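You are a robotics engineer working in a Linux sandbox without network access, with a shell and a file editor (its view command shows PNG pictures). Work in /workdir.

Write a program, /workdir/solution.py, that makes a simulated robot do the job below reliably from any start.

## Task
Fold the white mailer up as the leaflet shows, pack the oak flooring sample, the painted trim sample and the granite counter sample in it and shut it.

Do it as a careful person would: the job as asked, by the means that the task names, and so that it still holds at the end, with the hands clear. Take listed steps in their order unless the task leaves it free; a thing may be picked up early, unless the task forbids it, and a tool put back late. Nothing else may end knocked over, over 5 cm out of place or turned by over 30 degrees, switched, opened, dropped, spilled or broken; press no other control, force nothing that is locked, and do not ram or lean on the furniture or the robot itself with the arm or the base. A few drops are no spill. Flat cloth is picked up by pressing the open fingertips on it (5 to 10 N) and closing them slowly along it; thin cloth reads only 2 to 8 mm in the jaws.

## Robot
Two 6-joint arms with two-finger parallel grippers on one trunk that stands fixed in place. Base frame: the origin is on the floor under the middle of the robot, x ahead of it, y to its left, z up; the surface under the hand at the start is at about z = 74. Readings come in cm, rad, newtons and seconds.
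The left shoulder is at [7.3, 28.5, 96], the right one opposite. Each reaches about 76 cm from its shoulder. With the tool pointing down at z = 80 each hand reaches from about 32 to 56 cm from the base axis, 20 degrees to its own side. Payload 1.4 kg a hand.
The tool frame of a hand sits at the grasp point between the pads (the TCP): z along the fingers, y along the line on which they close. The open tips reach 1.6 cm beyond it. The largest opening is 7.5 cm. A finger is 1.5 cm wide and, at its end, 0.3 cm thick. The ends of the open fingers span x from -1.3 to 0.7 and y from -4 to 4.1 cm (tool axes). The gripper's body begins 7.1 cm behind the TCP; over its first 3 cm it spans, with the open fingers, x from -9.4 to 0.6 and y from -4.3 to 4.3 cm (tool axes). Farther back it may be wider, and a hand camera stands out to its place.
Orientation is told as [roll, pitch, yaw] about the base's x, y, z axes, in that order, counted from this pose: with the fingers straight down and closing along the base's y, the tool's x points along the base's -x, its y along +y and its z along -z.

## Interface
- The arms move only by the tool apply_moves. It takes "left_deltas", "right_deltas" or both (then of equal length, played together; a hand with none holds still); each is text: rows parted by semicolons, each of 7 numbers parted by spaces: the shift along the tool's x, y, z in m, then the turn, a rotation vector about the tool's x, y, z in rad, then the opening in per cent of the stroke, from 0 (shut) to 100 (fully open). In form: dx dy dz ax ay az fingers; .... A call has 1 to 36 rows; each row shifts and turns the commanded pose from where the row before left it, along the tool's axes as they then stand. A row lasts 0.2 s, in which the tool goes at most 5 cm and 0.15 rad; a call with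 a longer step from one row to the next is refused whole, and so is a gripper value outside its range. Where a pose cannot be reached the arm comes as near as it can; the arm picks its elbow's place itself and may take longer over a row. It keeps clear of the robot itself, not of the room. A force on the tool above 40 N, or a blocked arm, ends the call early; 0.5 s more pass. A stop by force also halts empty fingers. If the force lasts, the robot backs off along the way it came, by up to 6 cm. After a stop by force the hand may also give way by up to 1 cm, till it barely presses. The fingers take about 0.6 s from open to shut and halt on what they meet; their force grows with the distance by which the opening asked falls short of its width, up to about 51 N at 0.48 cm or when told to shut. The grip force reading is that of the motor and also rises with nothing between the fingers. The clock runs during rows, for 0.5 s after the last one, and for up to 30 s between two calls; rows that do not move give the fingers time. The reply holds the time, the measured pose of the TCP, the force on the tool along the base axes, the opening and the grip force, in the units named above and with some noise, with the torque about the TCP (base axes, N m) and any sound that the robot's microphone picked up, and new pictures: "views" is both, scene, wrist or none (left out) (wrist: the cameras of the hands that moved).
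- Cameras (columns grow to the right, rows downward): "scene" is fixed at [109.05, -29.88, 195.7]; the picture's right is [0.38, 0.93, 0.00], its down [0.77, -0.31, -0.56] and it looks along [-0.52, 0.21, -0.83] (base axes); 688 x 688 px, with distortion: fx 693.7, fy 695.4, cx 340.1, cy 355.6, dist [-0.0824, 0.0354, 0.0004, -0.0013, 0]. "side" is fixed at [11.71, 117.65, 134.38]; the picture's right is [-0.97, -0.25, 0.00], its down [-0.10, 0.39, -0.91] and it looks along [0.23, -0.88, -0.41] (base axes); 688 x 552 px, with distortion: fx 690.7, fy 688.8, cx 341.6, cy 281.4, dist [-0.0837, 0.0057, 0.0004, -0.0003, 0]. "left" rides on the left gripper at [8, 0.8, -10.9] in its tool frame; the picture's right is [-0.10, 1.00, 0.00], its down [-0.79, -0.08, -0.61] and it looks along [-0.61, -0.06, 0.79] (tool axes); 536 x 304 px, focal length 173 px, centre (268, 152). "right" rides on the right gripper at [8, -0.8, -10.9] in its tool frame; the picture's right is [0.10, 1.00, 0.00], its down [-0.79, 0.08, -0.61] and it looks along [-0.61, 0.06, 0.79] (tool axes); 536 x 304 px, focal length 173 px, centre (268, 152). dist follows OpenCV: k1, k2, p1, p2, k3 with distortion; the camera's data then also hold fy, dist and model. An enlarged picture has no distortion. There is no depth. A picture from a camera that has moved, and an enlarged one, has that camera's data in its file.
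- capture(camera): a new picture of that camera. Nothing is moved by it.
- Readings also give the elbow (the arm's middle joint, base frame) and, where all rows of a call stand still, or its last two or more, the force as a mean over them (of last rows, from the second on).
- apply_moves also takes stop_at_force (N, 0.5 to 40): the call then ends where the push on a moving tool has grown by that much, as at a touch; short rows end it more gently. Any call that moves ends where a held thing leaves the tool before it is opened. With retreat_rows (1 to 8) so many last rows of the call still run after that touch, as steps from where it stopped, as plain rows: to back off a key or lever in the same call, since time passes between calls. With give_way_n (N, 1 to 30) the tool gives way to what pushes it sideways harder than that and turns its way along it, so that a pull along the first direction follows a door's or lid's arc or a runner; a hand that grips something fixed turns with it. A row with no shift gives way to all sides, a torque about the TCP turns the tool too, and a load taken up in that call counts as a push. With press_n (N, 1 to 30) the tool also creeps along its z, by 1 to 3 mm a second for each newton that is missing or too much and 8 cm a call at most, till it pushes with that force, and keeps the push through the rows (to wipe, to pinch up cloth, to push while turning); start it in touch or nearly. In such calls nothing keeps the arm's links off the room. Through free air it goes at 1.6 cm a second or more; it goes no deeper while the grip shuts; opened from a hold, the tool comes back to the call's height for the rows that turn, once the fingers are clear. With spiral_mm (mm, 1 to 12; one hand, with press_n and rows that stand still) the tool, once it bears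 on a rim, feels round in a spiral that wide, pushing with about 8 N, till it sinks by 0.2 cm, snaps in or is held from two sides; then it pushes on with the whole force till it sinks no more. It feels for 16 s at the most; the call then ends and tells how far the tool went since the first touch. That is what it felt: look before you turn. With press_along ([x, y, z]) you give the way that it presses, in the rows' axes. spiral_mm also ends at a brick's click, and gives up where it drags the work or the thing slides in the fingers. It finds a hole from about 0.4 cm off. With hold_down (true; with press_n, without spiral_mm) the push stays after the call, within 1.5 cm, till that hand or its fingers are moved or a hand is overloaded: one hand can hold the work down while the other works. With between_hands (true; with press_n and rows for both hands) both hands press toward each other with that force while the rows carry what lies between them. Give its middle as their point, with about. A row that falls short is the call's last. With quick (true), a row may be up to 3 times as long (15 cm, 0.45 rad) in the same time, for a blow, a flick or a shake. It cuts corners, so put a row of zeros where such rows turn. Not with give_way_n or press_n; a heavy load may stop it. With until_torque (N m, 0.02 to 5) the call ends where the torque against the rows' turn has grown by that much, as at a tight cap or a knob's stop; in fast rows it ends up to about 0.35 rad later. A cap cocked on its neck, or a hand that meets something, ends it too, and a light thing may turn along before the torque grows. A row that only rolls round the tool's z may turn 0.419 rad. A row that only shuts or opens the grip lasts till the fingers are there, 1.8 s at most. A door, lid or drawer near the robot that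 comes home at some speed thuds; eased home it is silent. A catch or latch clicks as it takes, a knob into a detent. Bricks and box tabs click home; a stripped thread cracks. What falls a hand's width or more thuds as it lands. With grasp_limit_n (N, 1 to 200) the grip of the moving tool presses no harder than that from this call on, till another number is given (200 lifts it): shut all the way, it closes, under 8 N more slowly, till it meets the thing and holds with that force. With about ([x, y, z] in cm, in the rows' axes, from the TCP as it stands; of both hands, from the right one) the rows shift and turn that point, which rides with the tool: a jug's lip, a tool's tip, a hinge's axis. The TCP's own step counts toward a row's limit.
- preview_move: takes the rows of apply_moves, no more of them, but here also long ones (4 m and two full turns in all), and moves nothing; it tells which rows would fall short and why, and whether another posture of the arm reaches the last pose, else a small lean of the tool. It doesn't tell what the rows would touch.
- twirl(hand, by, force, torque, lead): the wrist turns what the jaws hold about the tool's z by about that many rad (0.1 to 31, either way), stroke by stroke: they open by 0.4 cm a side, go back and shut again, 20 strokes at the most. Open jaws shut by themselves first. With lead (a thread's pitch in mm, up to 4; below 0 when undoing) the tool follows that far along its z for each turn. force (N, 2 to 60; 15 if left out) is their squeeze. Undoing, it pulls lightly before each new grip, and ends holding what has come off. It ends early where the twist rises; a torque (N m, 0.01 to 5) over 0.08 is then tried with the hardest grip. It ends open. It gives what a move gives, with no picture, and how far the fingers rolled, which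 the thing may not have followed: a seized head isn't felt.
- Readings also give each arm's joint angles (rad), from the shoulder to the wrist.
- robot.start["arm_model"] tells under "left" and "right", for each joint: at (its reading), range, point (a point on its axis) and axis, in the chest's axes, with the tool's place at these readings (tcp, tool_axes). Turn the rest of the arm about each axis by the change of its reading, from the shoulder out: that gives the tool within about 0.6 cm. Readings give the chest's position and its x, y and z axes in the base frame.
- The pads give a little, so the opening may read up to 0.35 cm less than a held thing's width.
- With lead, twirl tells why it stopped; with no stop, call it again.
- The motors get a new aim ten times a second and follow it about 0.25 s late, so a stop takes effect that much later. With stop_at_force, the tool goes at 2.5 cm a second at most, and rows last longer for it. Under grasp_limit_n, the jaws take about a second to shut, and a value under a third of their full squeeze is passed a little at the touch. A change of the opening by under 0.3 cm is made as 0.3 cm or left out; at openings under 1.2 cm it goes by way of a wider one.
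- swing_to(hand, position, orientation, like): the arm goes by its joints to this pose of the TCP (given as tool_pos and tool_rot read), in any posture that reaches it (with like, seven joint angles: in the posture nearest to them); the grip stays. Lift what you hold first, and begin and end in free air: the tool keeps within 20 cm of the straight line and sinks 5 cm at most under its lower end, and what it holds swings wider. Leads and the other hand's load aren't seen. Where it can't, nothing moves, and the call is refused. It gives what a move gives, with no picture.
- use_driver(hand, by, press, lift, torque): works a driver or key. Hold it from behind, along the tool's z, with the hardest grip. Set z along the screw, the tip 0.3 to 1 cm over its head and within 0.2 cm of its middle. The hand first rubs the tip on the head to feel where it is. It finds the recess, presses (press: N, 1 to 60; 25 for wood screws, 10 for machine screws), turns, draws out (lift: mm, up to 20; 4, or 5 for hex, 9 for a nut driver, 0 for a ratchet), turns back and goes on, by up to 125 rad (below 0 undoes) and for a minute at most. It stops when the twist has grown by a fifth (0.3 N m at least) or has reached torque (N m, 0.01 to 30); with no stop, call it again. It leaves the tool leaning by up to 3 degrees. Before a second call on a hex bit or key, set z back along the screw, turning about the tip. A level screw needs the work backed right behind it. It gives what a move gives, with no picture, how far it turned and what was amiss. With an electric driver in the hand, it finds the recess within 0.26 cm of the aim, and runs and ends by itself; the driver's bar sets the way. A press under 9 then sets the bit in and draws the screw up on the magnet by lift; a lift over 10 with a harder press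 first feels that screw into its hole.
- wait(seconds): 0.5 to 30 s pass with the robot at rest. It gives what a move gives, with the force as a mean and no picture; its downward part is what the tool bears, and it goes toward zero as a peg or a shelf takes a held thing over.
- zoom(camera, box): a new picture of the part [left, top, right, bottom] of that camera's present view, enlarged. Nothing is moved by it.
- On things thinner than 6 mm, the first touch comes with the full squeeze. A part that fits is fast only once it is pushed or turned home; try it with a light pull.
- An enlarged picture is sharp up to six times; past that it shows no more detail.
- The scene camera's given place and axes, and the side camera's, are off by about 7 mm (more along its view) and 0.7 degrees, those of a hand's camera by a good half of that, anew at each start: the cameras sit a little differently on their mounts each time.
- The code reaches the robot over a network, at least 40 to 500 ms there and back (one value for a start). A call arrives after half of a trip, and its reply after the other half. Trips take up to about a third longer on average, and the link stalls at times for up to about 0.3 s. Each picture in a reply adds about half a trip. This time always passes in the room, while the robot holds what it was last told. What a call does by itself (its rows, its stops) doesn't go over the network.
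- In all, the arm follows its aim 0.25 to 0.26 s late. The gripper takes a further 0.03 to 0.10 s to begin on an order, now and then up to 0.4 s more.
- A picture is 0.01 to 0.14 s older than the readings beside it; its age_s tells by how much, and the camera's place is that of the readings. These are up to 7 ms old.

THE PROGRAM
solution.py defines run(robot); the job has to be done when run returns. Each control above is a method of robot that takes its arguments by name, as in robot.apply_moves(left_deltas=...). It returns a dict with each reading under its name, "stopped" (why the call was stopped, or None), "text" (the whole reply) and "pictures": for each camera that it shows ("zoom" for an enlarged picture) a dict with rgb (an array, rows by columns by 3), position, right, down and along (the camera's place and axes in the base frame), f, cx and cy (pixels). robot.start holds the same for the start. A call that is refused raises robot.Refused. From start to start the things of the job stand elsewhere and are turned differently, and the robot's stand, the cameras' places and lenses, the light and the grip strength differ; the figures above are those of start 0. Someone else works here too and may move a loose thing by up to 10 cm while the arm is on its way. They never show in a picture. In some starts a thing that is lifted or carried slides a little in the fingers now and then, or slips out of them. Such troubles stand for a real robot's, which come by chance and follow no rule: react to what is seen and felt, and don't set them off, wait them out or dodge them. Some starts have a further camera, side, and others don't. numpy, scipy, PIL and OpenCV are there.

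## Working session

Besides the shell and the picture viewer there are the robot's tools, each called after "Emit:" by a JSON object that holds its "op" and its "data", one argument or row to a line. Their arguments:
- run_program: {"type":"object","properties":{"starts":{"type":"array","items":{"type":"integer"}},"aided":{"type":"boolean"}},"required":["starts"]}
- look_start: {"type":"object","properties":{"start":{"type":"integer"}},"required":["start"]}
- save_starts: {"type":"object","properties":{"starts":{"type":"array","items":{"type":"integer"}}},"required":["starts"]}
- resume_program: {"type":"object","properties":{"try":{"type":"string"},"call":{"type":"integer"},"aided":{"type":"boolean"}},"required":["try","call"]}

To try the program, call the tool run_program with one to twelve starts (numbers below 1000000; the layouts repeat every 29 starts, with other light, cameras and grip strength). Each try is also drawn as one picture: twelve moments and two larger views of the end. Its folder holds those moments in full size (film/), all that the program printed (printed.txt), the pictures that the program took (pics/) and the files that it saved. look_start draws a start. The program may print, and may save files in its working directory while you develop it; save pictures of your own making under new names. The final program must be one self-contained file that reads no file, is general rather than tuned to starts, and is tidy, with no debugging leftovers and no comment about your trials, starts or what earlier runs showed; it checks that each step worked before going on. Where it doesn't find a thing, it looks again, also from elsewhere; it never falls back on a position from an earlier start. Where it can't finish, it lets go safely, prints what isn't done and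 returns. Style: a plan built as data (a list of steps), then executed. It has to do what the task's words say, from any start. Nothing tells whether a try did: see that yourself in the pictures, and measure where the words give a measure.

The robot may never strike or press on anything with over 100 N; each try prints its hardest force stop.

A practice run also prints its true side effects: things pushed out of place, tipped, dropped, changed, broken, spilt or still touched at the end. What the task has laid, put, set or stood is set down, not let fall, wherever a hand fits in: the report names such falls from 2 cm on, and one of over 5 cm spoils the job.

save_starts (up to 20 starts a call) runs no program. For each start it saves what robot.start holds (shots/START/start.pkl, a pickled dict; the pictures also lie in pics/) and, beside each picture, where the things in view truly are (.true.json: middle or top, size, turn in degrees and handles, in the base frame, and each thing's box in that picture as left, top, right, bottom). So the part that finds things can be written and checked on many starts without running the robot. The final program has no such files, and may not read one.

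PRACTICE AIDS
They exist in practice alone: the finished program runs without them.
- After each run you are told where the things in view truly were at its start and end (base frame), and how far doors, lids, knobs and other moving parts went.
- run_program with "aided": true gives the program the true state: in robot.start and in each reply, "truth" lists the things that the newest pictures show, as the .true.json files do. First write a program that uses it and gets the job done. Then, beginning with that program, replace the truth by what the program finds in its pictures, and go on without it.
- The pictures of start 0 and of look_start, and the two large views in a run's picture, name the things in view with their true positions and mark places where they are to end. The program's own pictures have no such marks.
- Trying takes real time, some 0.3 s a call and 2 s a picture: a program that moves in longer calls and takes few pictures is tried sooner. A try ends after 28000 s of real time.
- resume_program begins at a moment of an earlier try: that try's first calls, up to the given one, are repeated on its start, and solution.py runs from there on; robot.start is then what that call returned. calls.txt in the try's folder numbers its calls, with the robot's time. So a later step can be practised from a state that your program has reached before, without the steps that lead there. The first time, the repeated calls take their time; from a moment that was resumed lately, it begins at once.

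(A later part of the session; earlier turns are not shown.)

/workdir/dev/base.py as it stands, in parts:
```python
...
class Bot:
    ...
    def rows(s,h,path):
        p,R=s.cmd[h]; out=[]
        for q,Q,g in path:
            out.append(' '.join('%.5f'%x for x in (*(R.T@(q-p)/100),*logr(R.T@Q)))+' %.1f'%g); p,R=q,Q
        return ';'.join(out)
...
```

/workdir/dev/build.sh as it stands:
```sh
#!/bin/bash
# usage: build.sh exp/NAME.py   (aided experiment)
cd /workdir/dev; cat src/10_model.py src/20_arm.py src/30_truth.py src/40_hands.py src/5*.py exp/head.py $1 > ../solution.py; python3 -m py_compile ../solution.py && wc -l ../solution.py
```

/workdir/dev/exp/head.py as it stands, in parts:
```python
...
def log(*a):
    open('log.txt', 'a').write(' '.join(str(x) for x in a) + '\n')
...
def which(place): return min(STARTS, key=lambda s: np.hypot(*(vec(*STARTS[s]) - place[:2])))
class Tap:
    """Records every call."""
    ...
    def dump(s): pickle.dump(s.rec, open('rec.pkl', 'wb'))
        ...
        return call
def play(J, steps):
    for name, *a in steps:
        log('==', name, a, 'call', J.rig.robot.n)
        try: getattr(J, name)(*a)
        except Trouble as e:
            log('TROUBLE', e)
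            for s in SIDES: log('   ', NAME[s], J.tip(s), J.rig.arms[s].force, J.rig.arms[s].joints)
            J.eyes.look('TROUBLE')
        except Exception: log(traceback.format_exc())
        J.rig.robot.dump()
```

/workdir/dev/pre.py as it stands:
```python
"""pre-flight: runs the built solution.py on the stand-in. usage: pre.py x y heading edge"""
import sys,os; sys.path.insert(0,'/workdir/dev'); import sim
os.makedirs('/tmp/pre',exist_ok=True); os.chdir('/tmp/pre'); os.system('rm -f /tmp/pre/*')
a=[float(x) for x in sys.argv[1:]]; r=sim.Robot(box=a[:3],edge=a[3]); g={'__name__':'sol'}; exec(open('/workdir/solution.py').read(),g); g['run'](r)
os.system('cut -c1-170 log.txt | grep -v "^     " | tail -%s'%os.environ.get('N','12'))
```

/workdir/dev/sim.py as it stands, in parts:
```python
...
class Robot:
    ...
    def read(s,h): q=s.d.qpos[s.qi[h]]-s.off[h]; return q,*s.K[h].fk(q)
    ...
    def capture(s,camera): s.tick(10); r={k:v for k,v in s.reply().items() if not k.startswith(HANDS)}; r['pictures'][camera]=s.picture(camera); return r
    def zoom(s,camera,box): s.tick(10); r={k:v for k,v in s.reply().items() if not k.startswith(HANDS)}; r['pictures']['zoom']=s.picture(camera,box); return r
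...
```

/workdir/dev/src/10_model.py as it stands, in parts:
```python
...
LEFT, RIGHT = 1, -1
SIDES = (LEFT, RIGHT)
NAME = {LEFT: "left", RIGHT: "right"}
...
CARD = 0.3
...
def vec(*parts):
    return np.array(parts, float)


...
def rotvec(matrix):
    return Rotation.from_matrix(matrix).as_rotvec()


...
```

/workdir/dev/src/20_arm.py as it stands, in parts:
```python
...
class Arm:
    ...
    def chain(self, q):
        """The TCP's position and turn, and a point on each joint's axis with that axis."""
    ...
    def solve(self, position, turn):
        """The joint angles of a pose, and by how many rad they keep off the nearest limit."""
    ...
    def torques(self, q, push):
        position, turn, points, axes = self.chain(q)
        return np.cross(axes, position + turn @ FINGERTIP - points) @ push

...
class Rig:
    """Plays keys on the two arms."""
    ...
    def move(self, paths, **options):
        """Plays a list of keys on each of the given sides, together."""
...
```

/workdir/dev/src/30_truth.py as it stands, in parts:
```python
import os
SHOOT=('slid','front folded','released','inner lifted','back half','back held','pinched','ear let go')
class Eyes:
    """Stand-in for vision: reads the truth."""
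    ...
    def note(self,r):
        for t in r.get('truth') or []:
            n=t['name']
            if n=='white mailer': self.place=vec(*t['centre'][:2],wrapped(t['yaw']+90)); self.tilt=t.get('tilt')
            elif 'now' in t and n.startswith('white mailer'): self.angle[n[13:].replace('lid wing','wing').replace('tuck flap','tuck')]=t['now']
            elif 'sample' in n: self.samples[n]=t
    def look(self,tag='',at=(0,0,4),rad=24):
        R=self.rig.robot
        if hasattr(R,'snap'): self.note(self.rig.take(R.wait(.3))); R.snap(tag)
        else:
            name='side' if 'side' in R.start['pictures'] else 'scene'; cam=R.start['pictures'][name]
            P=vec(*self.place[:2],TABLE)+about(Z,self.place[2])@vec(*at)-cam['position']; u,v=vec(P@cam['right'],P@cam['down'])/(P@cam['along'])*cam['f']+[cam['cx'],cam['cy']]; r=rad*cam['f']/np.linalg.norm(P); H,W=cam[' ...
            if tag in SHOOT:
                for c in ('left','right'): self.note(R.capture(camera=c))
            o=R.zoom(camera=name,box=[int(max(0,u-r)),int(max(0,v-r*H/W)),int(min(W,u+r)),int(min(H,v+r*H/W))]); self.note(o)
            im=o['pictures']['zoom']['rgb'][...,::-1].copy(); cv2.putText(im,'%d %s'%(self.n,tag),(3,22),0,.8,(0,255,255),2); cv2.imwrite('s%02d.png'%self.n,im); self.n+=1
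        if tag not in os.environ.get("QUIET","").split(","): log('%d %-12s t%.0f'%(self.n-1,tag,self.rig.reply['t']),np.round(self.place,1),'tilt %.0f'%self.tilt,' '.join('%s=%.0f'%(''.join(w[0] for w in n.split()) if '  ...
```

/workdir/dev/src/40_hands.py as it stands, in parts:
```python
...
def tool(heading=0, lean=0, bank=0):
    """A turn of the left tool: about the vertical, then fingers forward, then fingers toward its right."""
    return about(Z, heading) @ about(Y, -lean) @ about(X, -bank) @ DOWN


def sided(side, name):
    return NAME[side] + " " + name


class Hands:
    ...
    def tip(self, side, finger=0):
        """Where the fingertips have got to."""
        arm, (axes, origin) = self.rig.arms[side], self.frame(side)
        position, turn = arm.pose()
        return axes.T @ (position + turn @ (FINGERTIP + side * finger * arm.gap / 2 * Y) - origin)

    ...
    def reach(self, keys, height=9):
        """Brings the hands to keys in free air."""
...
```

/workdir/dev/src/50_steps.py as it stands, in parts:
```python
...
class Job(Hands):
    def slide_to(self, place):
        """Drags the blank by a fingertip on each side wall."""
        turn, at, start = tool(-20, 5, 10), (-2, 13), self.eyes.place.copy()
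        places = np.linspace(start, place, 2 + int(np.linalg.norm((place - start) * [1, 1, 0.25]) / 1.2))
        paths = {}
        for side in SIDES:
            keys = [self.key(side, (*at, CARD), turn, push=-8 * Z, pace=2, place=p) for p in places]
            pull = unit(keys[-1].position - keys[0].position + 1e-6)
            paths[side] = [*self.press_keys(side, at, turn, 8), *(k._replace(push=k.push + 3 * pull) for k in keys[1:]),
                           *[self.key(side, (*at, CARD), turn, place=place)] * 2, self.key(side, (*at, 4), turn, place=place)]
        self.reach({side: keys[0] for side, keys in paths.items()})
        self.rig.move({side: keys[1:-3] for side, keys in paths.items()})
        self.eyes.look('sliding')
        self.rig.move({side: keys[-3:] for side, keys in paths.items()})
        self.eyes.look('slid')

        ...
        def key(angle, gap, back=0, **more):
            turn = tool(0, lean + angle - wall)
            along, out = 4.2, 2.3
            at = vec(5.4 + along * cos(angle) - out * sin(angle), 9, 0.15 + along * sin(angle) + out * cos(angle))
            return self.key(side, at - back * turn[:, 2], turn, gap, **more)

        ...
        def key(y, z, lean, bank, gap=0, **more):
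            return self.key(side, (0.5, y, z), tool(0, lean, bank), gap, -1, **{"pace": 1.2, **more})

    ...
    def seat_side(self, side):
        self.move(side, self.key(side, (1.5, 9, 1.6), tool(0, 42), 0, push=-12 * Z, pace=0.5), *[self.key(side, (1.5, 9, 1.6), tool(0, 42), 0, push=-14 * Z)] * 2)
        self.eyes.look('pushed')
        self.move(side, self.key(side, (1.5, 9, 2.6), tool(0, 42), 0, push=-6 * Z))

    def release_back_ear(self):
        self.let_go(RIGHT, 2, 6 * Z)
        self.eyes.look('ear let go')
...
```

View /workdir/pics/m.png

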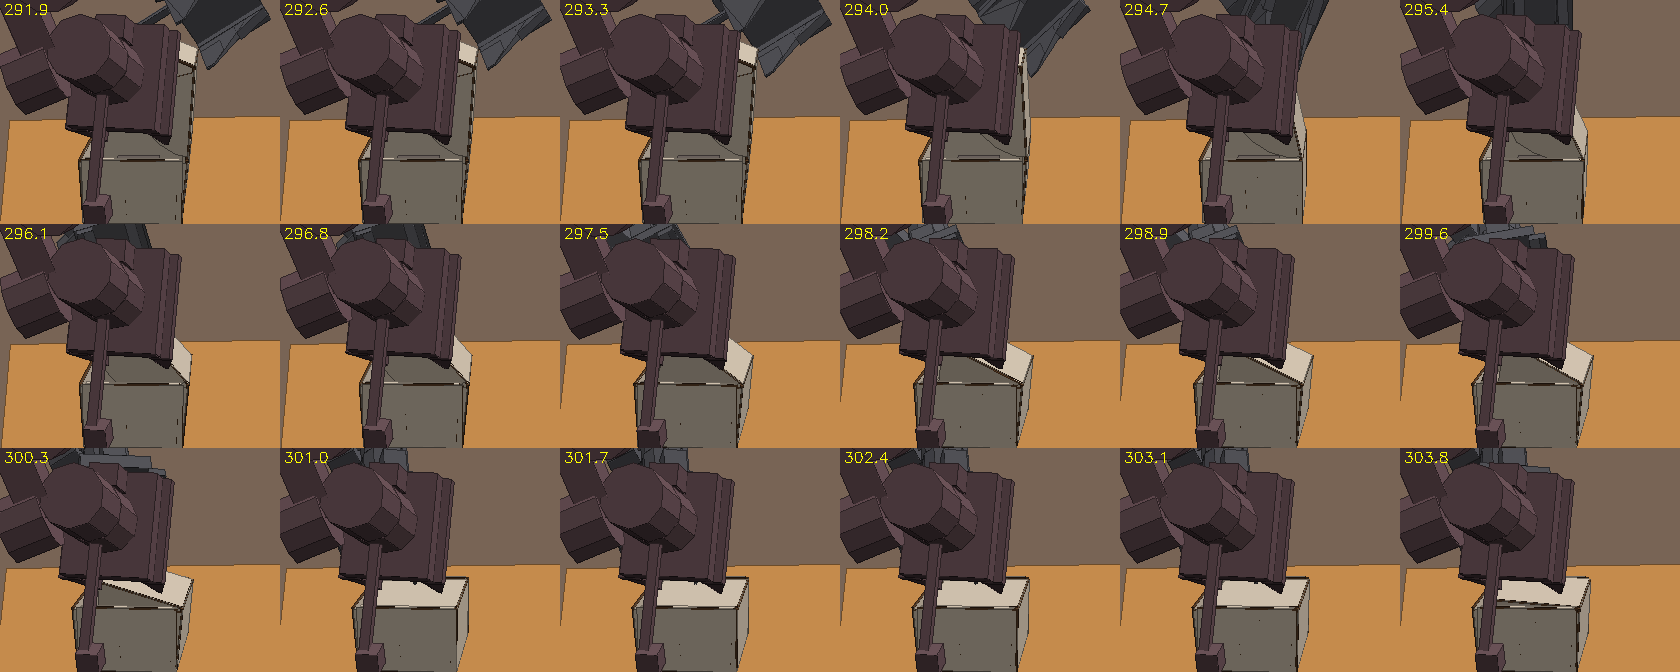

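```bash
cd /workdir/dev; python3 - <<'P'
s=open('src/50_steps.py').read()
s=s.replace('''*(k._replace(push=k.push + 3 * pull) for k in keys[1:]),
                           *[self.key(side, (*at, CARD), turn, place=place)] * 2, self.key(side, (*at, 4), turn, place=place)]''','''*(k._replace(push=k.push + 6 * pull) for k in keys[1:]),
                           keys[-1]._replace(push=keys[-1].push + 7 * pull),
                           *[self.key(side, (*at, CARD), turn, place=place)] * 2, self.key(side, (*at, 4), turn, place=place)]''')
s=s.replace('''        self.rig.move({side: keys[1:-3] for side, keys in paths.items()})
        self.eyes.look('sliding')
        self.rig.move({side: keys[-3:] for side, keys in paths.items()})
''','''        self.rig.move({side: keys[1:] for side, keys in paths.items()})
''')
s=s.replace('''        self.eyes.look('pushed')
''','''        self.eyes.look('pushed')
        if self.eyes.angle[sided(side, 'wall top')] < 84:
            self.move(side, *[self.key(side, (1.5, 9, 1.0), tool(0, 42), 0, push=-16 * Z, pace=0.5)] * 4, grasp_limit_n=25)
            self.eyes.look('pushed 2')
''')
open('src/50_steps.py','w').write(s)
t=open('src/30_truth.py').read()
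t=t.replace("SHOOT=('slid','front folded','released','inner lifted','back half','back held','pinched','ear let go')","SHOOT=('slid','front lifted','front folded','released','ear lifted','ear folded','inner lifted','over ear','back held','outer up','pushed','side let go','gripped','over box','packed','lid held','tuck folded','lid let go','wings let go','by lid','end')")
open('src/30_truth.py','w').write(t)
h=open('exp/head.py').read()
a=h.index('def play')
h=h[:a]+'''def play(J, steps):
    states = {}
    for step in steps:
        check = step[-1] if callable(step[-1]) else None
        name, *a = step[:-1] if check else step
        for attempt in range(4):
            log('==', name, a, 'call', J.rig.robot.n)
            states[J.rig.robot.n] = ({s: {**m.__dict__, 'key': tuple(m.key)} for s, m in J.rig.arms.items()}, J.eyes.place.copy(), dict(J.eyes.angle), dict(J.eyes.samples))
            pickle.dump(states, open('states.pkl', 'wb'))
            try: getattr(J, name)(*a, *([attempt] if name.startswith('lift') else []))
            except Trouble as e:
                log('TROUBLE', e)
                for s in SIDES: log('   ', NAME[s], J.tip(s), J.rig.arms[s].force, J.rig.arms[s].joints)
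                J.eyes.look('TROUBLE'); J.rig.robot.dump()
                if name != 'pack' or str(e) != 'out of reach': return
            except Exception: log(traceback.format_exc()); J.rig.robot.dump(); return
            J.rig.robot.dump()
            if not check or check(): break
        else:
            if name != 'slide_to': return log('GAVE UP')
'''
open('exp/head.py','w').write(h)
P
cat > exp/e15.py <<'E'
import copy, re
def probe(J, tag, side, make):
    for heading in (-20, 0):
        arm = copy.deepcopy(J.rig.arms[side]); keep = J.eyes.place; rows = []
        for x in np.arange(43, 28, -.5):
            J.eyes.place = vec(x, -4, heading); k = make(); q = arm.solve(k.position, k.turn)[0]; p, T = arm.chain(q + arm.torques(q, k.push) / arm.STIFFNESS)[:2]
            rows.append(' '.join('%.5f' % v for v in (*arm.told[1].T @ (p - arm.told[0]) / 100, *rotvec(arm.told[1].T @ T), k.gap / .075))); arm.told = (p, T)
        J.eyes.place = keep
        try: t = J.rig.robot.r.preview_move(**{NAME[side] + '_deltas': ';'.join(rows)})['text']
        except Exception as e: t = repr(e)
        m = re.search(r'short: row ([\d, ]+)\((.*?);', t)
        log('probe', tag, heading, ([43.5 - .5 * int(n) for n in m.group(1).split(',')][:40:1][0], len(m.group(1).split(',')), m.group(2)) if m else t[:100])
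def run(robot):
    rig = Rig(Tap(robot)); J = Job(rig, Eyes(rig)); s = which(J.eyes.place); log('start', s, J.eyes.place); A = J.eyes.angle
    goal = vec(*{24: (39.5, 2, -1), 17: (40, -1, 0), 25: (39.4, 2, -5), 7: (37.5, -4, -5), 9: (40, -2, 3), 4: (34.5, -6, -20)}[s])
    plan = [('slide_to', goal, lambda: np.linalg.norm((J.eyes.place - goal) * [1, .6, .25]) < 1.3),
            ('lift_front_wall', lambda: A['front wall'] > 14), ('fold_front_wall',), ('fold_front_ear', 1), ('fold_front_ear', -1)]
    for d in SIDES:
        plan += [('lift_back_ear', d, lambda d=d: A[sided(d, 'back ear')] > 14), ('fold_back_ear', d), ('lift_inner_wall', d, lambda d=d: A[sided(d, 'inner wall')] > 12)]
    plan += [('raise_back_wall',), ('roll_side', 1), ('seat_side', 1), ('release_back_ear',), ('roll_side', -1), ('seat_side', -1), ('release_side', 1), ('release_side', -1)]
    plan += [('pack', n, i) for i, n in enumerate(('oak flooring sample', 'painted trim sample', 'granite counter sample'))]
    plan += [('fold_tuck',), ('fold_wing', 1), ('release_lid',), ('fold_wing', -1), ('release_wings',), ('shut_lid',)]
    if s == 4 and hasattr(robot, 'preview_move'):
        J.reach({LEFT: J.key(LEFT, (0, 0, 14), tool(), place=(38, 35, 0)), RIGHT: J.key(RIGHT, (0, 0, 14), tool(), place=(38, -35, 0))})
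        for b, g in ((5, 7.5), (12, 5)): probe(J, 'lift %d' % b, LEFT, lambda: J.key(LEFT, (-13.96, 7, 0), tool(-90, 0, -b), g, -1, push=-4 * Z))
        probe(J, 'scoop', LEFT, lambda: J.key(LEFT, (-13.1, 6.5, 1.6), tool(-90, 30)))
        probe(J, 'fear', RIGHT, lambda: J.key(RIGHT, (-8.2, 12.4, 3.8), tool(-90, 38, 10)))
        probe(J, 'hold', RIGHT, lambda: J.key(RIGHT, (3.2, 9, 4.4), tool(0, 52)))
        probe(J, 'sweep', RIGHT, lambda: J.key(RIGHT, (.5, 4.4, 6.7), tool(0, 42, 16), 7.5, -1))
    play(J, plan)
E
./build.sh exp/e15.py; cd ..; N=70 python3 dev/pre.py 42.9 -3.2 2 30 | cut -c1-130 | grep -v "^==" | tail -32; grep -c Traceback /tmp/pre/log.txt; grep IK /tmp/pre/log.txt | head
```

```text
726 ../solution.py
   call 119 a click
29 pinched      t193 [41.6 -0.3 -7.7] tilt 0 rbe=90 row=90 rwt=90 riw=90 
30 pushed       t195 [41.6 -0.2 -7.4] tilt 0 rfe=90 
31 side let go  t199 [41.6 -0.3 -7.1] tilt 0  
32 side let go  t201 [41.6 -0.3 -7.1] tilt 0  
33 gripped      t208 [41.6 -0.3 -7.1] tilt 0  
34 over box     t215 [41.6 -0.3 -7.1] tilt 0  
35 set down     t218 [41.6 -0.3 -7. ] tilt 0  
36 packed       t223 [41.6 -0.3 -7. ] tilt 0  
37 gripped      t230 [41.6 -0.3 -7. ] tilt 0  
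38 over box     t239 [41.6 -0.3 -7. ] tilt 0  
39 set down     t242 [41.6 -0.3 -7. ] tilt 0  
40 packed       t246 [41.6 -0.3 -7. ] tilt 0  
41 gripped      t253 [41.6 -0.3 -7. ] tilt 0  
42 over box     t259 [41.6 -0.3 -7. ] tilt 0  
43 set down     t262 [41.6 -0.3 -7. ] tilt 0  
44 packed       t266 [41.6 -0.3 -7. ] tilt 0  
45 lid held     t274 [41.7 -0.2 -7.9] tilt 0 lid=5 
46 tuck over    t281 [41.6 -0.1 -8.1] tilt 0 tuck=133 
47 tuck folded  t284 [41.6 -0.1 -8.2] tilt 0 tuck=72 
48 wing swept   t288 [41.5 -0.1 -8.2] tilt 0 lw=124 
49 wing pinched t290 [41.4 -0.2 -7.1] tilt 0 lw=172 
50 lid let go   t294 [41.  -0.9 -6.2] tilt 0  
51 wing swept   t298 [40.6 -1.  -6.4] tilt 0 rw=131 
52 wing pinched t300 [40.5 -0.7 -8.2] tilt 0 rw=172 
53 wings let go t304 [40.6 -0.6 -8.7] tilt 0 lid=0 lw=102 rw=96 
54 by lid       t307 [40.6 -0.6 -8.7] tilt 0  
55 lid 47       t311 [40.5 -0.7 -8.1] tilt 0 lid=45 tuck=113 
56 lid 63       t313 [ 40.9  -0.7 -10.5] tilt 0 lid=69 tuck=100 
57 lid down     t317 [ 40.9  -0.7 -10.4] tilt 0 fw=85 bw=89 lid=93 tuck=86 
58 lid let go   t320 [ 40.9  -0.7 -10.4] tilt 0 bw=85 lid=51 tuck=72 
59 end          t323 [ 40.9  -0.7 -10.4] tilt 0  
0
```

```bash
cd /workdir/dev; python3 - <<'P'
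t=open('src/30_truth.py').read()
t=t.replace("            o=R.zoom(","            if tag in ('slid','front folded','back held','side let go','wings let go','end'): self.note(R.capture(camera='scene'))\n            o=R.zoom(")
open('src/30_truth.py','w').write(t)
P
./build.sh exp/e15.py; cd ..; N=3 python3 dev/pre.py 31.4 -7.4 -7 17 | cut -c1-130; grep -c Traceback /tmp/pre/log.txt; grep "IK\|TROUB\|GAVE" /tmp/pre/log.txt | head -5
```

```text
727 ../solution.py
57 lid down     t317 [ 35.6  -6.4 -24.3] tilt 0 fw=85 bw=89 lid=93 tuck=86 
58 lid let go   t319 [ 35.6  -6.3 -24.2] tilt 0 bw=85 lid=51 tuck=73 
59 end          t323 [ 35.6  -6.3 -24.2] tilt 0  
0
      IK left [-0.5   1.34  0.24  1.53  0.19 -0.15] -0.00
      IK left [-0.5   1.39  0.24  1.48  0.19 -0.15] -0.02
      IK left [-0.5   1.45  0.24  1.42  0.19 -0.15] -0.06
      IK left [-0.5   1.47  0.24  1.41  0.19 -0.15] -0.05
      IK left [-0.5   1.48  0.24  1.39  0.19 -0.15] -0.05
```

Emit:
{"op": "run_program", "data": {
  "starts": [24,17,25,7,9,4],
  "aided": true
}}

```text
start 24: the program ran to its end; ended at 20 s after 11 calls; force stops 0; side effects: sample box is still touched; picture: runs/015_start24/film.png
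truly, at the start (base frame, cm): white mailer middle [41.0, 3.7, 74.1], turned -91.0 degrees; oak flooring sample middle [59.3, 35.6, 74.8], turned -178.0 degrees; white mailer inside top [41.4, 3.7, 74.3], turned -91.0 degrees; painted trim sample middle [62.5, -27.6, 74.8], turned 48.0 degrees; granite counter sample middle [37.4, -31.6, 74.8], turned -91.0 degrees; white mailer right front ear middle [32.0, -7.5, 74.1], turned to -0.0 degrees (shut 90.0, open 0.0); white mailer right wall top middle [40.7, -13.0, 74.1], turned to 0.0 degrees (shut 90.0, open 0.0); white mailer right inner wall middle [40.7, -16.9, 74.1], turned to 0.0 degrees (shut 90.0, open 0.0); white mailer right outer wall middle [40.8, -9.2, 74.1], turned to -0.0 degrees (shut 90.0, open 0.0); white mailer front wall middle [32.0, 3.9, 74.1], turned to 0.0 degrees (shut 90.0, open 0.0); white mailer left front ear middle [32.3, 15.3, 74.1], turned to -0.0 degrees (shut 90.0, open 0.0); white mailer right back ear middle [49.6, -7.8, 74.1], turned to 0.0 degrees (shut 90.0, open 0.0); white mailer left outer wall middle [41.1, 16.6, 74.1], turned to -0.0 degrees (shut 90.0, open 0.0); white mailer left wall top middle [41.2, 20.5, 74.1], turned to 0.0 degrees (shut 90.0, open 0.0); white mailer left inner wall middle [41.2, 24.3, 74.1], turned to 0.0 degrees (shut 90.0, open 0.0); white mailer back wall middle [49.9, 3.6, 74.1], turned to -0.0 degrees (shut 90.0, open 0.0)
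truly, at the end (base frame, cm): white mailer middle [39.7, 2.5, 74.1], turned -91.0 degrees; oak flooring sample middle [59.3, 35.6, 74.8], turned -178.0 degrees; white mailer inside top [40.1, 2.5, 74.3], turned -91.0 degrees; painted trim sample middle [62.5, -27.6, 74.8], turned 48.0 degrees; granite counter sample middle [37.4, -31.6, 74.8], turned -91.0 degrees; white mailer left back ear middle [48.6, 13.8, 74.2], turned to 0.0 degrees (shut 90.0, open 0.0); white mailer front wall middle [30.7, 2.6, 74.2], turned to 0.0 degrees (shut 90.0, open 0.0); white mailer back wall middle [48.6, 2.4, 74.1], turned to 0.0 degrees (shut 90.0, open 0.0); white mailer left front ear middle [31.0, 14.0, 74.2], turned to 0.0 degrees (shut 90.0, open 0.0); white mailer left outer wall middle [39.8, 15.4, 74.1], turned to 0.0 degrees (shut 90.0, open 0.0); white mailer left wall top middle [39.8, 19.3, 74.2], turned to 0.1 degrees (shut 90.0, open 0.0); white mailer left lid wing middle [57.5, 13.1, 74.2], turned to 0.0 degrees (shut 90.0, open 0.0); white mailer lid middle [57.4, 2.3, 74.1], turned to -0.0 degrees (shut 90.0, open 0.0); white mailer left inner wall middle [39.9, 23.1, 74.2], turned to 0.0 degrees (shut 90.0, open 0.0); white mailer right front ear middle [30.7, -8.8, 74.2], turned to 0.0 degrees (shut 90.0, open 0.0); white mailer right back ear middle [48.3, -9.0, 74.2], turned to 0.0 degrees (shut 90.0, open 0.0)
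truly, parts that move: white mailer right front ear turns from 90 (shut) to 0 (open) degrees: -0 at the start, -0 to -0 on the way, 0 at the end; white mailer right wall top turns from 90 (shut) to 0 (open) degrees: 0 at the start, 0 to 0.1 on the way, 0.1 at the end; white mailer right inner wall turns from 90 (shut) to 0 (open) degrees: 0 at the start, 0 to 0 on the way, 0 at the end; white mailer right outer wall turns from 90 (shut) to 0 (open) degrees: -0 at the start, -0 to -0 on the way, -0 at the end; white mailer front wall turns from 90 (shut) to 0 (open) degrees: 0 at the start, 0 to 0 on the way, 0 at the end; white mailer left front ear turns from 90 (shut) to 0 (open) degrees: -0 at the start, -0 to -0 on the way, 0 at the end; white mailer right back ear turns from 90 (shut) to 0 (open) degrees: 0 at the start, 0 to 0 on the way, 0 at the end; white mailer left outer wall turns from 90 (shut) to 0 (open) degrees: -0 at the start, -0 to -0 on the way, 0 at the end

start 17: the program ran to its end; ended at 18 s after 10 calls; force stops 0; side effects: sample box is still touched; sample box front is still touched; picture: runs/015_start17/film.png
truly, at the start (base frame, cm): white mailer middle [42.9, -3.2, 74.1], turned -88.0 degrees; oak flooring sample middle [37.0, 31.7, 74.8], turned -17.0 degrees; white mailer inside top [43.3, -3.2, 74.3], turned -88.0 degrees; painted trim sample middle [42.6, -41.2, 74.8], turned -92.0 degrees; granite counter sample middle [56.5, -27.8, 74.8], turned -4.0 degrees; white mailer left front ear middle [33.6, 7.8, 74.1], turned to -0.0 degrees (shut 90.0, open 0.0); white mailer front wall middle [34.0, -3.6, 74.1], turned to 0.0 degrees (shut 90.0, open 0.0); white mailer left outer wall middle [42.3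, 9.7, 74.1], turned to -0.0 degrees (shut 90.0, open 0.0); white mailer left wall top middle [42.1, 13.6, 74.1], turned to 0.0 degrees (shut 90.0, open 0.0); white mailer left inner wall middle [42.0, 17.4, 74.1], turned to 0.0 degrees (shut 90.0, open 0.0); white mailer right front ear middle [34.6, -15.0, 74.1], turned to -0.0 degrees (shut 90.0, open 0.0); white mailer left back ear middle [51.2, 8.6, 74.1], turned to 0.0 degrees (shut 90.0, open 0.0); white mailer back wall middle [51.8, -2.8, 74.1], turned to -0.0 degrees (shut 90.0, open 0.0); white mailer right outer wall middle [43.4, -16.1, 74.1], turned to -0.0 degrees (shut 90.0, open 0.0); white mailer right wall top middle [43.6, -20.0, 74.1], turned to 0.0 degrees (shut 90.0, open 0.0); white mailer right back ear middle [52.2, -14.2, 74.1], turned to 0.0 degrees (shut 90.0, open 0.0)
truly, at the end (base frame, cm): white mailer middle [40.3, -1.6, 74.1], turned -91.0 degrees; oak flooring sample middle [37.0, 31.7, 74.8], turned -17.0 degrees; white mailer inside top [40.7, -1.6, 74.3], turned -91.0 degrees; painted trim sample middle [42.6, -41.2, 74.8], turned -92.0 degrees; granite counter sample middle [56.5, -27.8, 74.8], turned -4.0 degrees; white mailer left front ear middle [31.7, 9.9, 74.2], turned to 0.0 degrees (shut 90.0, open 0.0); white mailer back wall middle [49.3, -1.7, 74.2], turned to 0.0 degrees (shut 90.0, open 0.0); white mailer front wall middle [31.4, -1.5, 74.2], turned to 0.1 degrees (shut 90.0, open 0.0); white mailer left back ear middle [49.3, 9.7, 74.2], turned to 0.0 degrees (shut 90.0, open 0.0); white mailer left outer wall middle [40.5, 11.3, 74.2], turned to 0.0 degrees (shut 90.0, open 0.0); white mailer lid middle [58.1, -1.8, 74.2], turned to -0.0 degrees (shut 90.0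, open 0.0); white mailer left wall top middle [40.5, 15.2, 74.2], turned to 0.1 degrees (shut 90.0, open 0.0); white mailer left lid wing middle [58.2, 9.0, 74.2], turned to 0.0 degrees (shut 90.0, open 0.0); white mailer right back ear middle [49.0, -13.1, 74.2], turned to 0.0 degrees (shut 90.0, open 0.0); white mailer left inner wall middle [40.6, 19.0, 74.2], turned to 0.0 degrees (shut 90.0, open 0.0); white mailer right outer wall middle [40.2, -14.5, 74.2], turned to 0.0 degrees (shut 90.0, open 0.0)
truly, parts that move: white mailer left front ear turns from 90 (shut) to 0 (open) degrees: -0 at the start, -0 to -0 on the way, 0 at the end; white mailer front wall turns from 90 (shut) to 0 (open) degrees: 0 at the start, 0 to 0.1 on the way, 0.1 at the end; white mailer left outer wall turns from 90 (shut) to 0 (open) degrees: -0 at the start, -0 to -0 on the way, 0 at the end; white mailer left wall top turns from 90 (shut) to 0 (open) degrees: 0 at the start, 0 to 0.1 on the way, 0.1 at the end; white mailer left inner wall turns from 90 (shut) to 0 (open) degrees: 0 at the start, 0 to 0 on the way, 0 at the end; white mailer right front ear turns from 90 (shut) to 0 (open) degrees: -0 at the start, -0 to -0 on the way, 0 at the end; white mailer left back ear turns from 90 (shut) to 0 (open) degrees: 0 at the start, 0 to 0 on the way, 0 at the end; white mailer back wall turns from 90 (shut) to 0 (open) degrees: -0 at the start, -0 to -0 on the way, 0 at the end

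start 25: the program ran to its end; ended at 34 s after 21 calls; force stops 0; side effects: sample box is still touched; picture: runs/015_start25/film.png
truly, at the start (base frame, cm): white mailer middle [39.4, 3.9, 74.1], turned -99.0 degrees; oak flooring sample middle [41.2, 39.4, 74.8], turned 143.0 degrees; white mailer inside top [39.8, 3.9, 74.3], turned -99.0 degrees; painted trim sample middle [52.7, -32.2, 74.8], turned 8.0 degrees; granite counter sample middle [55.7, -18.2, 74.8], turned 105.0 degrees; white mailer left front ear middle [32.4, 16.5, 74.1], turned to -0.0 degrees (shut 90.0, open 0.0); white mailer front wall middle [30.6, 5.2, 74.1], turned to 0.0 degrees (shut 90.0, open 0.0); white mailer left outer wall middle [41.3, 16.7, 74.1], turned to -0.0 degrees (shut 90.0, open 0.0); white mailer left wall top middle [41.9, 20.5, 74.1], turned to 0.0 degrees (shut 90.0, open 0.0); white mailer left inner wall middle [42.5, 24.3, 74.1], turned to 0.0 degrees (shut 90.0, open 0.0); white mailer right front ear middle [29.0, -6.0, 74.1], turned to -0.0 degrees (shut 90.0, open 0.0); white mailer left back ear middle [49.8, 13.9, 74.1], turned to 0.0 degrees (shut 90.0, open 0.0); white mailer back wall middle [48.3, 2.6, 74.1], turned to -0.0 degrees (shut 90.0, open 0.0); white mailer right outer wall middle [37.5, -8.8, 74.1], turned to -0.0 degrees (shut 90.0, open 0.0); white mailer right wall top middle [36.9, -12.7, 74.1], turned to 0.0 degrees (shut 90.0, open 0.0); white mailer right back ear middle [46.4, -8.7, 74.1], turned to 0.0 degrees (shut 90.0, open 0.0)
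truly, at the end (base frame, cm): white mailer middle [39.3, 1.9, 74.1], turned -94.0 degrees; oak flooring sample middle [41.2, 39.4, 74.8], turned 143.0 degrees; white mailer inside top [39.7, 1.9, 74.3], turned -94.0 degrees; painted trim sample middle [52.7, -32.2, 74.8], turned 8.0 degrees; granite counter sample middle [55.7, -18.2, 74.8], turned 105.0 degrees; white mailer back wall middle [48.2, 1.3, 74.1], turned to 0.0 degrees (shut 90.0, open 0.0); white mailer left back ear middle [48.8, 12.7, 74.2], turned to 0.0 degrees (shut 90.0, open 0.0); white mailer left outer wall middle [40.1, 14.8, 74.1], turned to 0.0 degrees (shut 90.0, open 0.0); white mailer left front ear middle [31.2, 13.8, 74.2], turned to 0.0 degrees (shut 90.0, open 0.0); white mailer front wall middle [30.4, 2.5, 74.2], turned to -0.0 degrees (shut 90.0, open 0.0); white mailer left wall top middle [40.3, 18.7, 74.2], turned to 0.1 degrees (shut 90.0, open 0.0); white mailer lid middle [57.0, 0.8, 74.1], turned to -0.0 degrees (shut 90.0, open 0.0); white mailer left lid wing middle [57.6, 11.6, 74.2], turned to 0.0 degrees (shut 90.0, open 0.0); white mailer left inner wall middle [40.6, 22.5, 74.2], turned to -0.0 degrees (shut 90.0, open 0.0); white mailer right back ear middle [47.3, -10.0, 74.2], turned to 0.0 degrees (shut 90.0, open 0.0); white mailer right outer wall middle [38.5, -11.0, 74.1], turned to -0.0 degrees (shut 90.0, open 0.0)
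truly, parts that move: white mailer left front ear turns from 90 (shut) to 0 (open) degrees: -0 at the start, -0 to -0 on the way, 0 at the end; white mailer front wall turns from 90 (shut) to 0 (open) degrees: 0 at the start, 0 to 0 on the way, -0 at the end; white mailer left outer wall turns from 90 (shut) to 0 (open) degrees: -0 at the start, -0 to -0 on the way, 0 at the end; white mailer left wall top turns from 90 (shut) to 0 (open) degrees: 0 at the start, 0 to 0.1 on the way, 0.1 at the end; white mailer left inner wall turns from 90 (shut) to 0 (open) degrees: 0 at the start, 0 to 0 on the way, -0 at the end; white mailer right front ear turns from 90 (shut) to 0 (open) degrees: -0 at the start, -0 to -0 on the way, 0 at the end; white mailer left back ear turns from 90 (shut) to 0 (open) degrees: 0 at the start, 0 to 0 on the way, 0 at the end; white mailer back wall turns from 90 (shut) to 0 (open) degrees: -0 at the start, -0 to -0 on the way, 0 at the end

start 7: the program ran to its end; ended at 18 s after 11 calls; force stops 0; side effects: sample box is still touched; picture: runs/015_start7/film.png
truly, at the start (base frame, cm): white mailer middle [36.2, -7.3, 74.1], turned -95.0 degrees; oak flooring sample middle [52.5, 18.7, 74.8], turned -169.0 degrees; white mailer inside top [36.6, -7.4, 74.3], turned -95.0 degrees; painted trim sample middle [49.7, -33.7, 74.8], turned -134.0 degrees; granite counter sample middle [33.1, -37.6, 74.8], turned 133.0 degrees; white mailer left front ear middle [28.5, 4.8, 74.1], turned to -0.0 degrees (shut 90.0, open 0.0); white mailer front wall middle [27.3, -6.5, 74.1], turned to 0.0 degrees (shut 90.0, open 0.0); white mailer left outer wall middle [37.4, 5.5, 74.1], turned to -0.0 degrees (shut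 90.0, open 0.0); white mailer right inner wall middle [34.3, -27.9, 74.1], turned to 0.0 degrees (shut 90.0, open 0.0); white mailer left wall top middle [37.8, 9.4, 74.1], turned to 0.0 degrees (shut 90.0, open 0.0); white mailer right wall top middle [34.6, -24.0, 74.1], turned to 0.0 degrees (shut 90.0, open 0.0); white mailer right outer wall middle [35.0, -20.2, 74.1], turned to -0.0 degrees (shut 90.0, open 0.0); white mailer left inner wall middle [38.2, 13.2, 74.1], turned to 0.0 degrees (shut 90.0, open 0.0); white mailer right back ear middle [43.9, -19.5, 74.1], turned to 0.0 degrees (shut 90.0, open 0.0); white mailer right front ear middle [26.4, -17.8, 74.1], turned to -0.0 degrees (shut 90.0, open 0.0); white mailer left back ear middle [46.1, 3.2, 74.1], turned to 0.0 degrees (shut 90.0, open 0.0)
truly, at the end (base frame, cm): white mailer middle [37.4, -4.2, 74.1], turned -98.0 degrees; oak flooring sample middle [52.5, 18.7, 74.8], turned -169.0 degrees; white mailer inside top [37.8, -4.2, 74.3], turned -98.0 degrees; painted trim sample middle [49.7, -33.7, 74.8], turned -134.0 degrees; granite counter sample middle [33.1, -37.6, 74.8], turned 133.0 degrees; white mailer back wall middle [46.3, -5.4, 74.2], turned to 0.0 degrees (shut 90.0, open 0.0); white mailer left back ear middle [47.6, 5.9, 74.2], turned to 0.1 degrees (shut 90.0, open 0.0); white mailer left outer wall middle [39.1, 8.6, 74.2], turned to 0.0 degrees (shut 90.0, open 0.0); white mailer left front ear middle [30.2, 8.3, 74.2], turned to 1.2 degrees (shut 90.0, open 0.0); white mailer front wall middle [28.5, -3.0, 74.2], turned to 0.2 degrees (shut 90.0, open 0.0); white mailer left wall top middle [39.6, 12.5, 74.2], turned to 0.1 degrees (shut 90.0, open 0.0); white mailer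 lid middle [55.0, -6.6, 74.2], turned to -0.0 degrees (shut 90.0, open 0.0); white mailer left lid wing middle [56.4, 4.2, 74.2], turned to 0.0 degrees (shut 90.0, open 0.0); white mailer left inner wall middle [40.2, 16.3, 74.2], turned to 0.0 degrees (shut 90.0, open 0.0); white mailer right back ear middle [44.6, -16.6, 74.2], turned to 0.0 degrees (shut 90.0, open 0.0); white mailer right outer wall middle [35.6, -16.9, 74.2], turned to 0.0 degrees (shut 90.0, open 0.0)
truly, parts that move: white mailer left front ear turns from 90 (shut) to 0 (open) degrees: -0 at the start, -0 to 1.2 on the way, 1.2 at the end; white mailer front wall turns from 90 (shut) to 0 (open) degrees: 0 at the start, 0 to 0.2 on the way, 0.2 at the end; white mailer left outer wall turns from 90 (shut) to 0 (open) degrees: -0 at the start, -0 to -0 on the way, 0 at the end; white mailer right inner wall turns from 90 (shut) to 0 (open) degrees: 0 at the start, 0 to 0 on the way, -0 at the end; white mailer left wall top turns from 90 (shut) to 0 (open) degrees: 0 at the start, 0 to 0.1 on the way, 0.1 at the end; white mailer right wall top turns from 90 (shut) to 0 (open) degrees: 0 at the start, 0 to 0.1 on the way, 0.1 at the end; white mailer right outer wall turns from 90 (shut) to 0 (open) degrees: -0 at the start, -0 to -0 on the way, 0 at the end; white mailer left inner wall turns from 90 (shut) to 0 (open) degrees: 0 at the start, 0 to 0 on the way, 0 at the end

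start 9: the program ran to its end; ended at 10 s after 8 calls; force stops 0; side effects: none; picture: runs/015_start9/film.png
truly, at the start (base frame, cm): white mailer middle [42.3, -3.1, 74.1], turned -82.0 degrees; oak flooring sample middle [51.6, 42.6, 74.8], turned 155.0 degrees; white mailer inside top [42.7, -3.1, 74.3], turned -82.0 degrees; painted trim sample middle [63.4, -22.9, 74.8], turned -78.0 degrees; granite counter sample middle [66.3, -35.2, 74.8], turned -69.0 degrees; white mailer right front ear middle [35.1, -15.6, 74.1], turned to -0.0 degrees (shut 90.0, open 0.0); white mailer right wall top middle [44.5, -19.7, 74.1], turned to 0.0 degrees (shut 90.0, open 0.0); white mailer left front ear middle [32.0, 7.0, 74.1], turned to -0.0 degrees (shut 90.0, open 0.0); white mailer right inner wall middle [45.0, -23.5, 74.1], turned to 0.0 degrees (shut 90.0, open 0.0); white mailer right outer wall middle [44.0, -15.9, 74.1], turned to -0.0 degrees (shut 90.0, open 0.0); white mailer left wall top middle [40.0, 13.5, 74.1], turned to 0.0 degrees (shut 90.0, open 0.0); white mailer left inner wall middle [39.5, 17.3, 74.1], turned to 0.0 degrees (shut 90.0, open 0.0); white mailer left outer wall middle [40.6, 9.7, 74.1], turned to -0.0 degrees (shut 90.0, open 0.0); white mailer front wall middle [33.4, -4.3, 74.1], turned to -0.0 degrees (shut 90.0, open 0.0); white mailer right back ear middle [52.5, -13.2, 74.1], turned to 0.0 degrees (shut 90.0, open 0.0); white mailer left back ear middle [49.5, 9.4, 74.1], turned to 0.0 degrees (shut 90.0, open 0.0)
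truly, at the end (base frame, cm): white mailer middle [39.9, -2.2, 74.2], turned -87.0 degrees; oak flooring sample middle [51.6, 42.6, 74.8], turned 155.0 degrees; white mailer inside top [40.3, -2.1, 74.3], turned -87.0 degrees; painted trim sample middle [63.4, -22.9, 74.8], turned -78.0 degrees; granite counter sample middle [66.3, -35.2, 74.8], turned -69.0 degrees; white mailer back wall middle [48.8, -1.7, 74.2], turned to -0.0 degrees (shut 90.0, open 0.0); white mailer left back ear middle [48.1, 9.7, 74.2], turned to 0.0 degrees (shut 90.0, open 0.0); white mailer left front ear middle [30.5, 8.8, 74.2], turned to 0.0 degrees (shut 90.0, open 0.0); white mailer left outer wall middle [39.2, 10.7, 74.2], turned to 0.0 degrees (shut 90.0, open 0.0); white mailer front wall middle [31.0, -2.6, 74.2], turned to 0.0 degrees (shut 90.0, open 0.0); white mailer left wall top middle [39.0, 14.6, 74.2], turned to 0.1 degrees (shut 90.0, open 0.0); white mailer lid middle [57.6, -1.3, 74.2], turned to 0.0 degrees (shut 90.0, open 0.0); white mailer left lid wing middle [57.0, 9.5, 74.2], turned to 0.0 degrees (shut 90.0, open 0.0); white mailer right back ear middle [49.2, -13.1, 74.2], turned to 0.0 degrees (shut 90.0, open 0.0); white mailer left inner wall middle [38.8, 18.4, 74.2], turned to 0.0 degrees (shut 90.0, open 0.0); white mailer right outer wall middle [40.5, -15.0, 74.2], turned to -0.0 degrees (shut 90.0, open 0.0)
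truly, parts that move: white mailer right front ear turns from 90 (shut) to 0 (open) degrees: -0 at the start, -0 to -0 on the way, 0 at the end; white mailer right wall top turns from 90 (shut) to 0 (open) degrees: 0 at the start, 0 to 0.1 on the way, 0.1 at the end; white mailer left front ear turns from 90 (shut) to 0 (open) degrees: -0 at the start, -0 to -0 on the way, 0 at the end; white mailer right inner wall turns from 90 (shut) to 0 (open) degrees: 0 at the start, 0 to 0 on the way, 0 at the end; white mailer right outer wall turns from 90 (shut) to 0 (open) degrees: -0 at the start, -0 to -0 on the way, -0 at the end; white mailer left wall top turns from 90 (shut) to 0 (open) degrees: 0 at the start, 0 to 0.1 on the way, 0.1 at the end; white mailer left inner wall turns from 90 (shut) to 0 (open) degrees: 0 at the start, 0 to 0 on the way, 0 at the end; white mailer left outer wall turns from 90 (shut) to 0 (open) degrees: -0 at the start, -0 to -0 on the way, 0 at the end

start 4: the program ran to its end; ended at 21 s after 24 calls; force stops 0; side effects: sample box is still touched; picture: runs/015_start4/film.png
truly, at the start (base frame, cm): white mailer middle [31.4, -7.4, 74.1], turned -97.0 degrees; oak flooring sample middle [32.7, 26.5, 74.8], turned -154.0 degrees; white mailer inside top [31.8, -7.4, 74.3], turned -97.0 degrees; painted trim sample middle [50.1, -46.2, 74.8], turned -136.0 degrees; granite counter sample middle [27.5, -42.5, 74.8], turned 122.0 degrees; white mailer left front ear middle [24.0, 5.0, 74.1], turned to -0.0 degrees (shut 90.0, open 0.0); white mailer front wall middle [22.5, -6.3, 74.1], turned to 0.0 degrees (shut 90.0, open 0.0); white mailer left outer wall middle [32.9, 5.4, 74.1], turned to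 -0.0 degrees (shut 90.0, open 0.0); white mailer left wall top middle [33.4, 9.3, 74.1], turned to 0.0 degrees (shut 90.0, open 0.0); white mailer left back ear middle [41.5, 2.9, 74.1], turned to 0.0 degrees (shut 90.0, open 0.0); white mailer back wall middle [40.3, -8.5, 74.1], turned to -0.0 degrees (shut 90.0, open 0.0); white mailer left inner wall middle [33.9, 13.1, 74.1], turned to 0.0 degrees (shut 90.0, open 0.0); white mailer right front ear middle [21.3, -17.7, 74.1], turned to -0.0 degrees (shut 90.0, open 0.0); white mailer right outer wall middle [29.9, -20.2, 74.1], turned to -0.0 degrees (shut 90.0, open 0.0); white mailer right inner wall middle [28.9, -27.9, 74.1], turned to 0.0 degrees (shut 90.0, open 0.0); white mailer right wall top middle [29.4, -24.1, 74.1], turned to 0.0 degrees (shut 90.0, open 0.0)
truly, at the end (base frame, cm): white mailer middle [34.4, -6.3, 74.1], turned -108.0 degrees; oak flooring sample middle [32.7, 26.5, 74.8], turned -154.0 degrees; white mailer inside top [34.8, -6.4, 74.3], turned -108.0 degrees; painted trim sample middle [50.1, -46.2, 74.8], turned -136.0 degrees; granite counter sample middle [27.5, -42.5, 74.8], turned 122.0 degrees; white mailer back wall middle [43.0, -9.1, 74.2], turned to 0.0 degrees (shut 90.0, open 0.0); white mailer left back ear middle [46.3, 1.8, 74.2], turned to 0.0 degrees (shut 90.0, open 0.0); white mailer left outer wall middle [38.4, 5.9, 74.2], turned to 0.0 degrees (shut 90.0, open 0.0); white mailer front wall middle [26.0, -3.6, 74.2], turned to -0.0 degrees (shut 90.0, open 0.0); white mailer left front ear middle [29.6, 7.2, 74.2], turned to 0.1 degrees (shut 90.0, open 0.0); white mailer left wall top middle [39.6, 9.6, 74.2], turned to 0.2 degrees (shut 90.0, open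 0.0); white mailer lid middle [51.3, -11.8, 74.2], turned to -0.0 degrees (shut 90.0, open 0.0); white mailer left lid wing middle [54.6, -1.5, 74.2], turned to 0.4 degrees (shut 90.0, open 0.0); white mailer right back ear middle [39.3, -19.9, 74.2], turned to 0.0 degrees (shut 90.0, open 0.0); white mailer left inner wall middle [40.8, 13.3, 74.2], turned to 0.0 degrees (shut 90.0, open 0.0); white mailer right outer wall middle [30.4, -18.6, 74.2], turned to 0.0 degrees (shut 90.0, open 0.0)
truly, parts that move: white mailer left front ear turns from 90 (shut) to 0 (open) degrees: -0 at the start, -0 to 0.1 on the way, 0.1 at the end; white mailer front wall turns from 90 (shut) to 0 (open) degrees: 0 at the start, 0 to 0 on the way, -0 at the end; white mailer left outer wall turns from 90 (shut) to 0 (open) degrees: -0 at the start, -0 to -0 on the way, 0 at the end; white mailer left wall top turns from 90 (shut) to 0 (open) degrees: 0 at the start, 0 to 0.2 on the way, 0.2 at the end; white mailer left back ear turns from 90 (shut) to 0 (open) degrees: 0 at the start, 0 to 0 on the way, 0 at the end; white mailer back wall turns from 90 (shut) to 0 (open) degrees: -0 at the start, -0 to -0 on the way, 0 at the end; white mailer left inner wall turns from 90 (shut) to 0 (open) degrees: 0 at the start, 0 to 0.1 on the way, 0 at the end; white mailer right front ear turns from 90 (shut) to 0 (open) degrees: -0 at the start, -0 to -0 on the way, 0 at the end
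```

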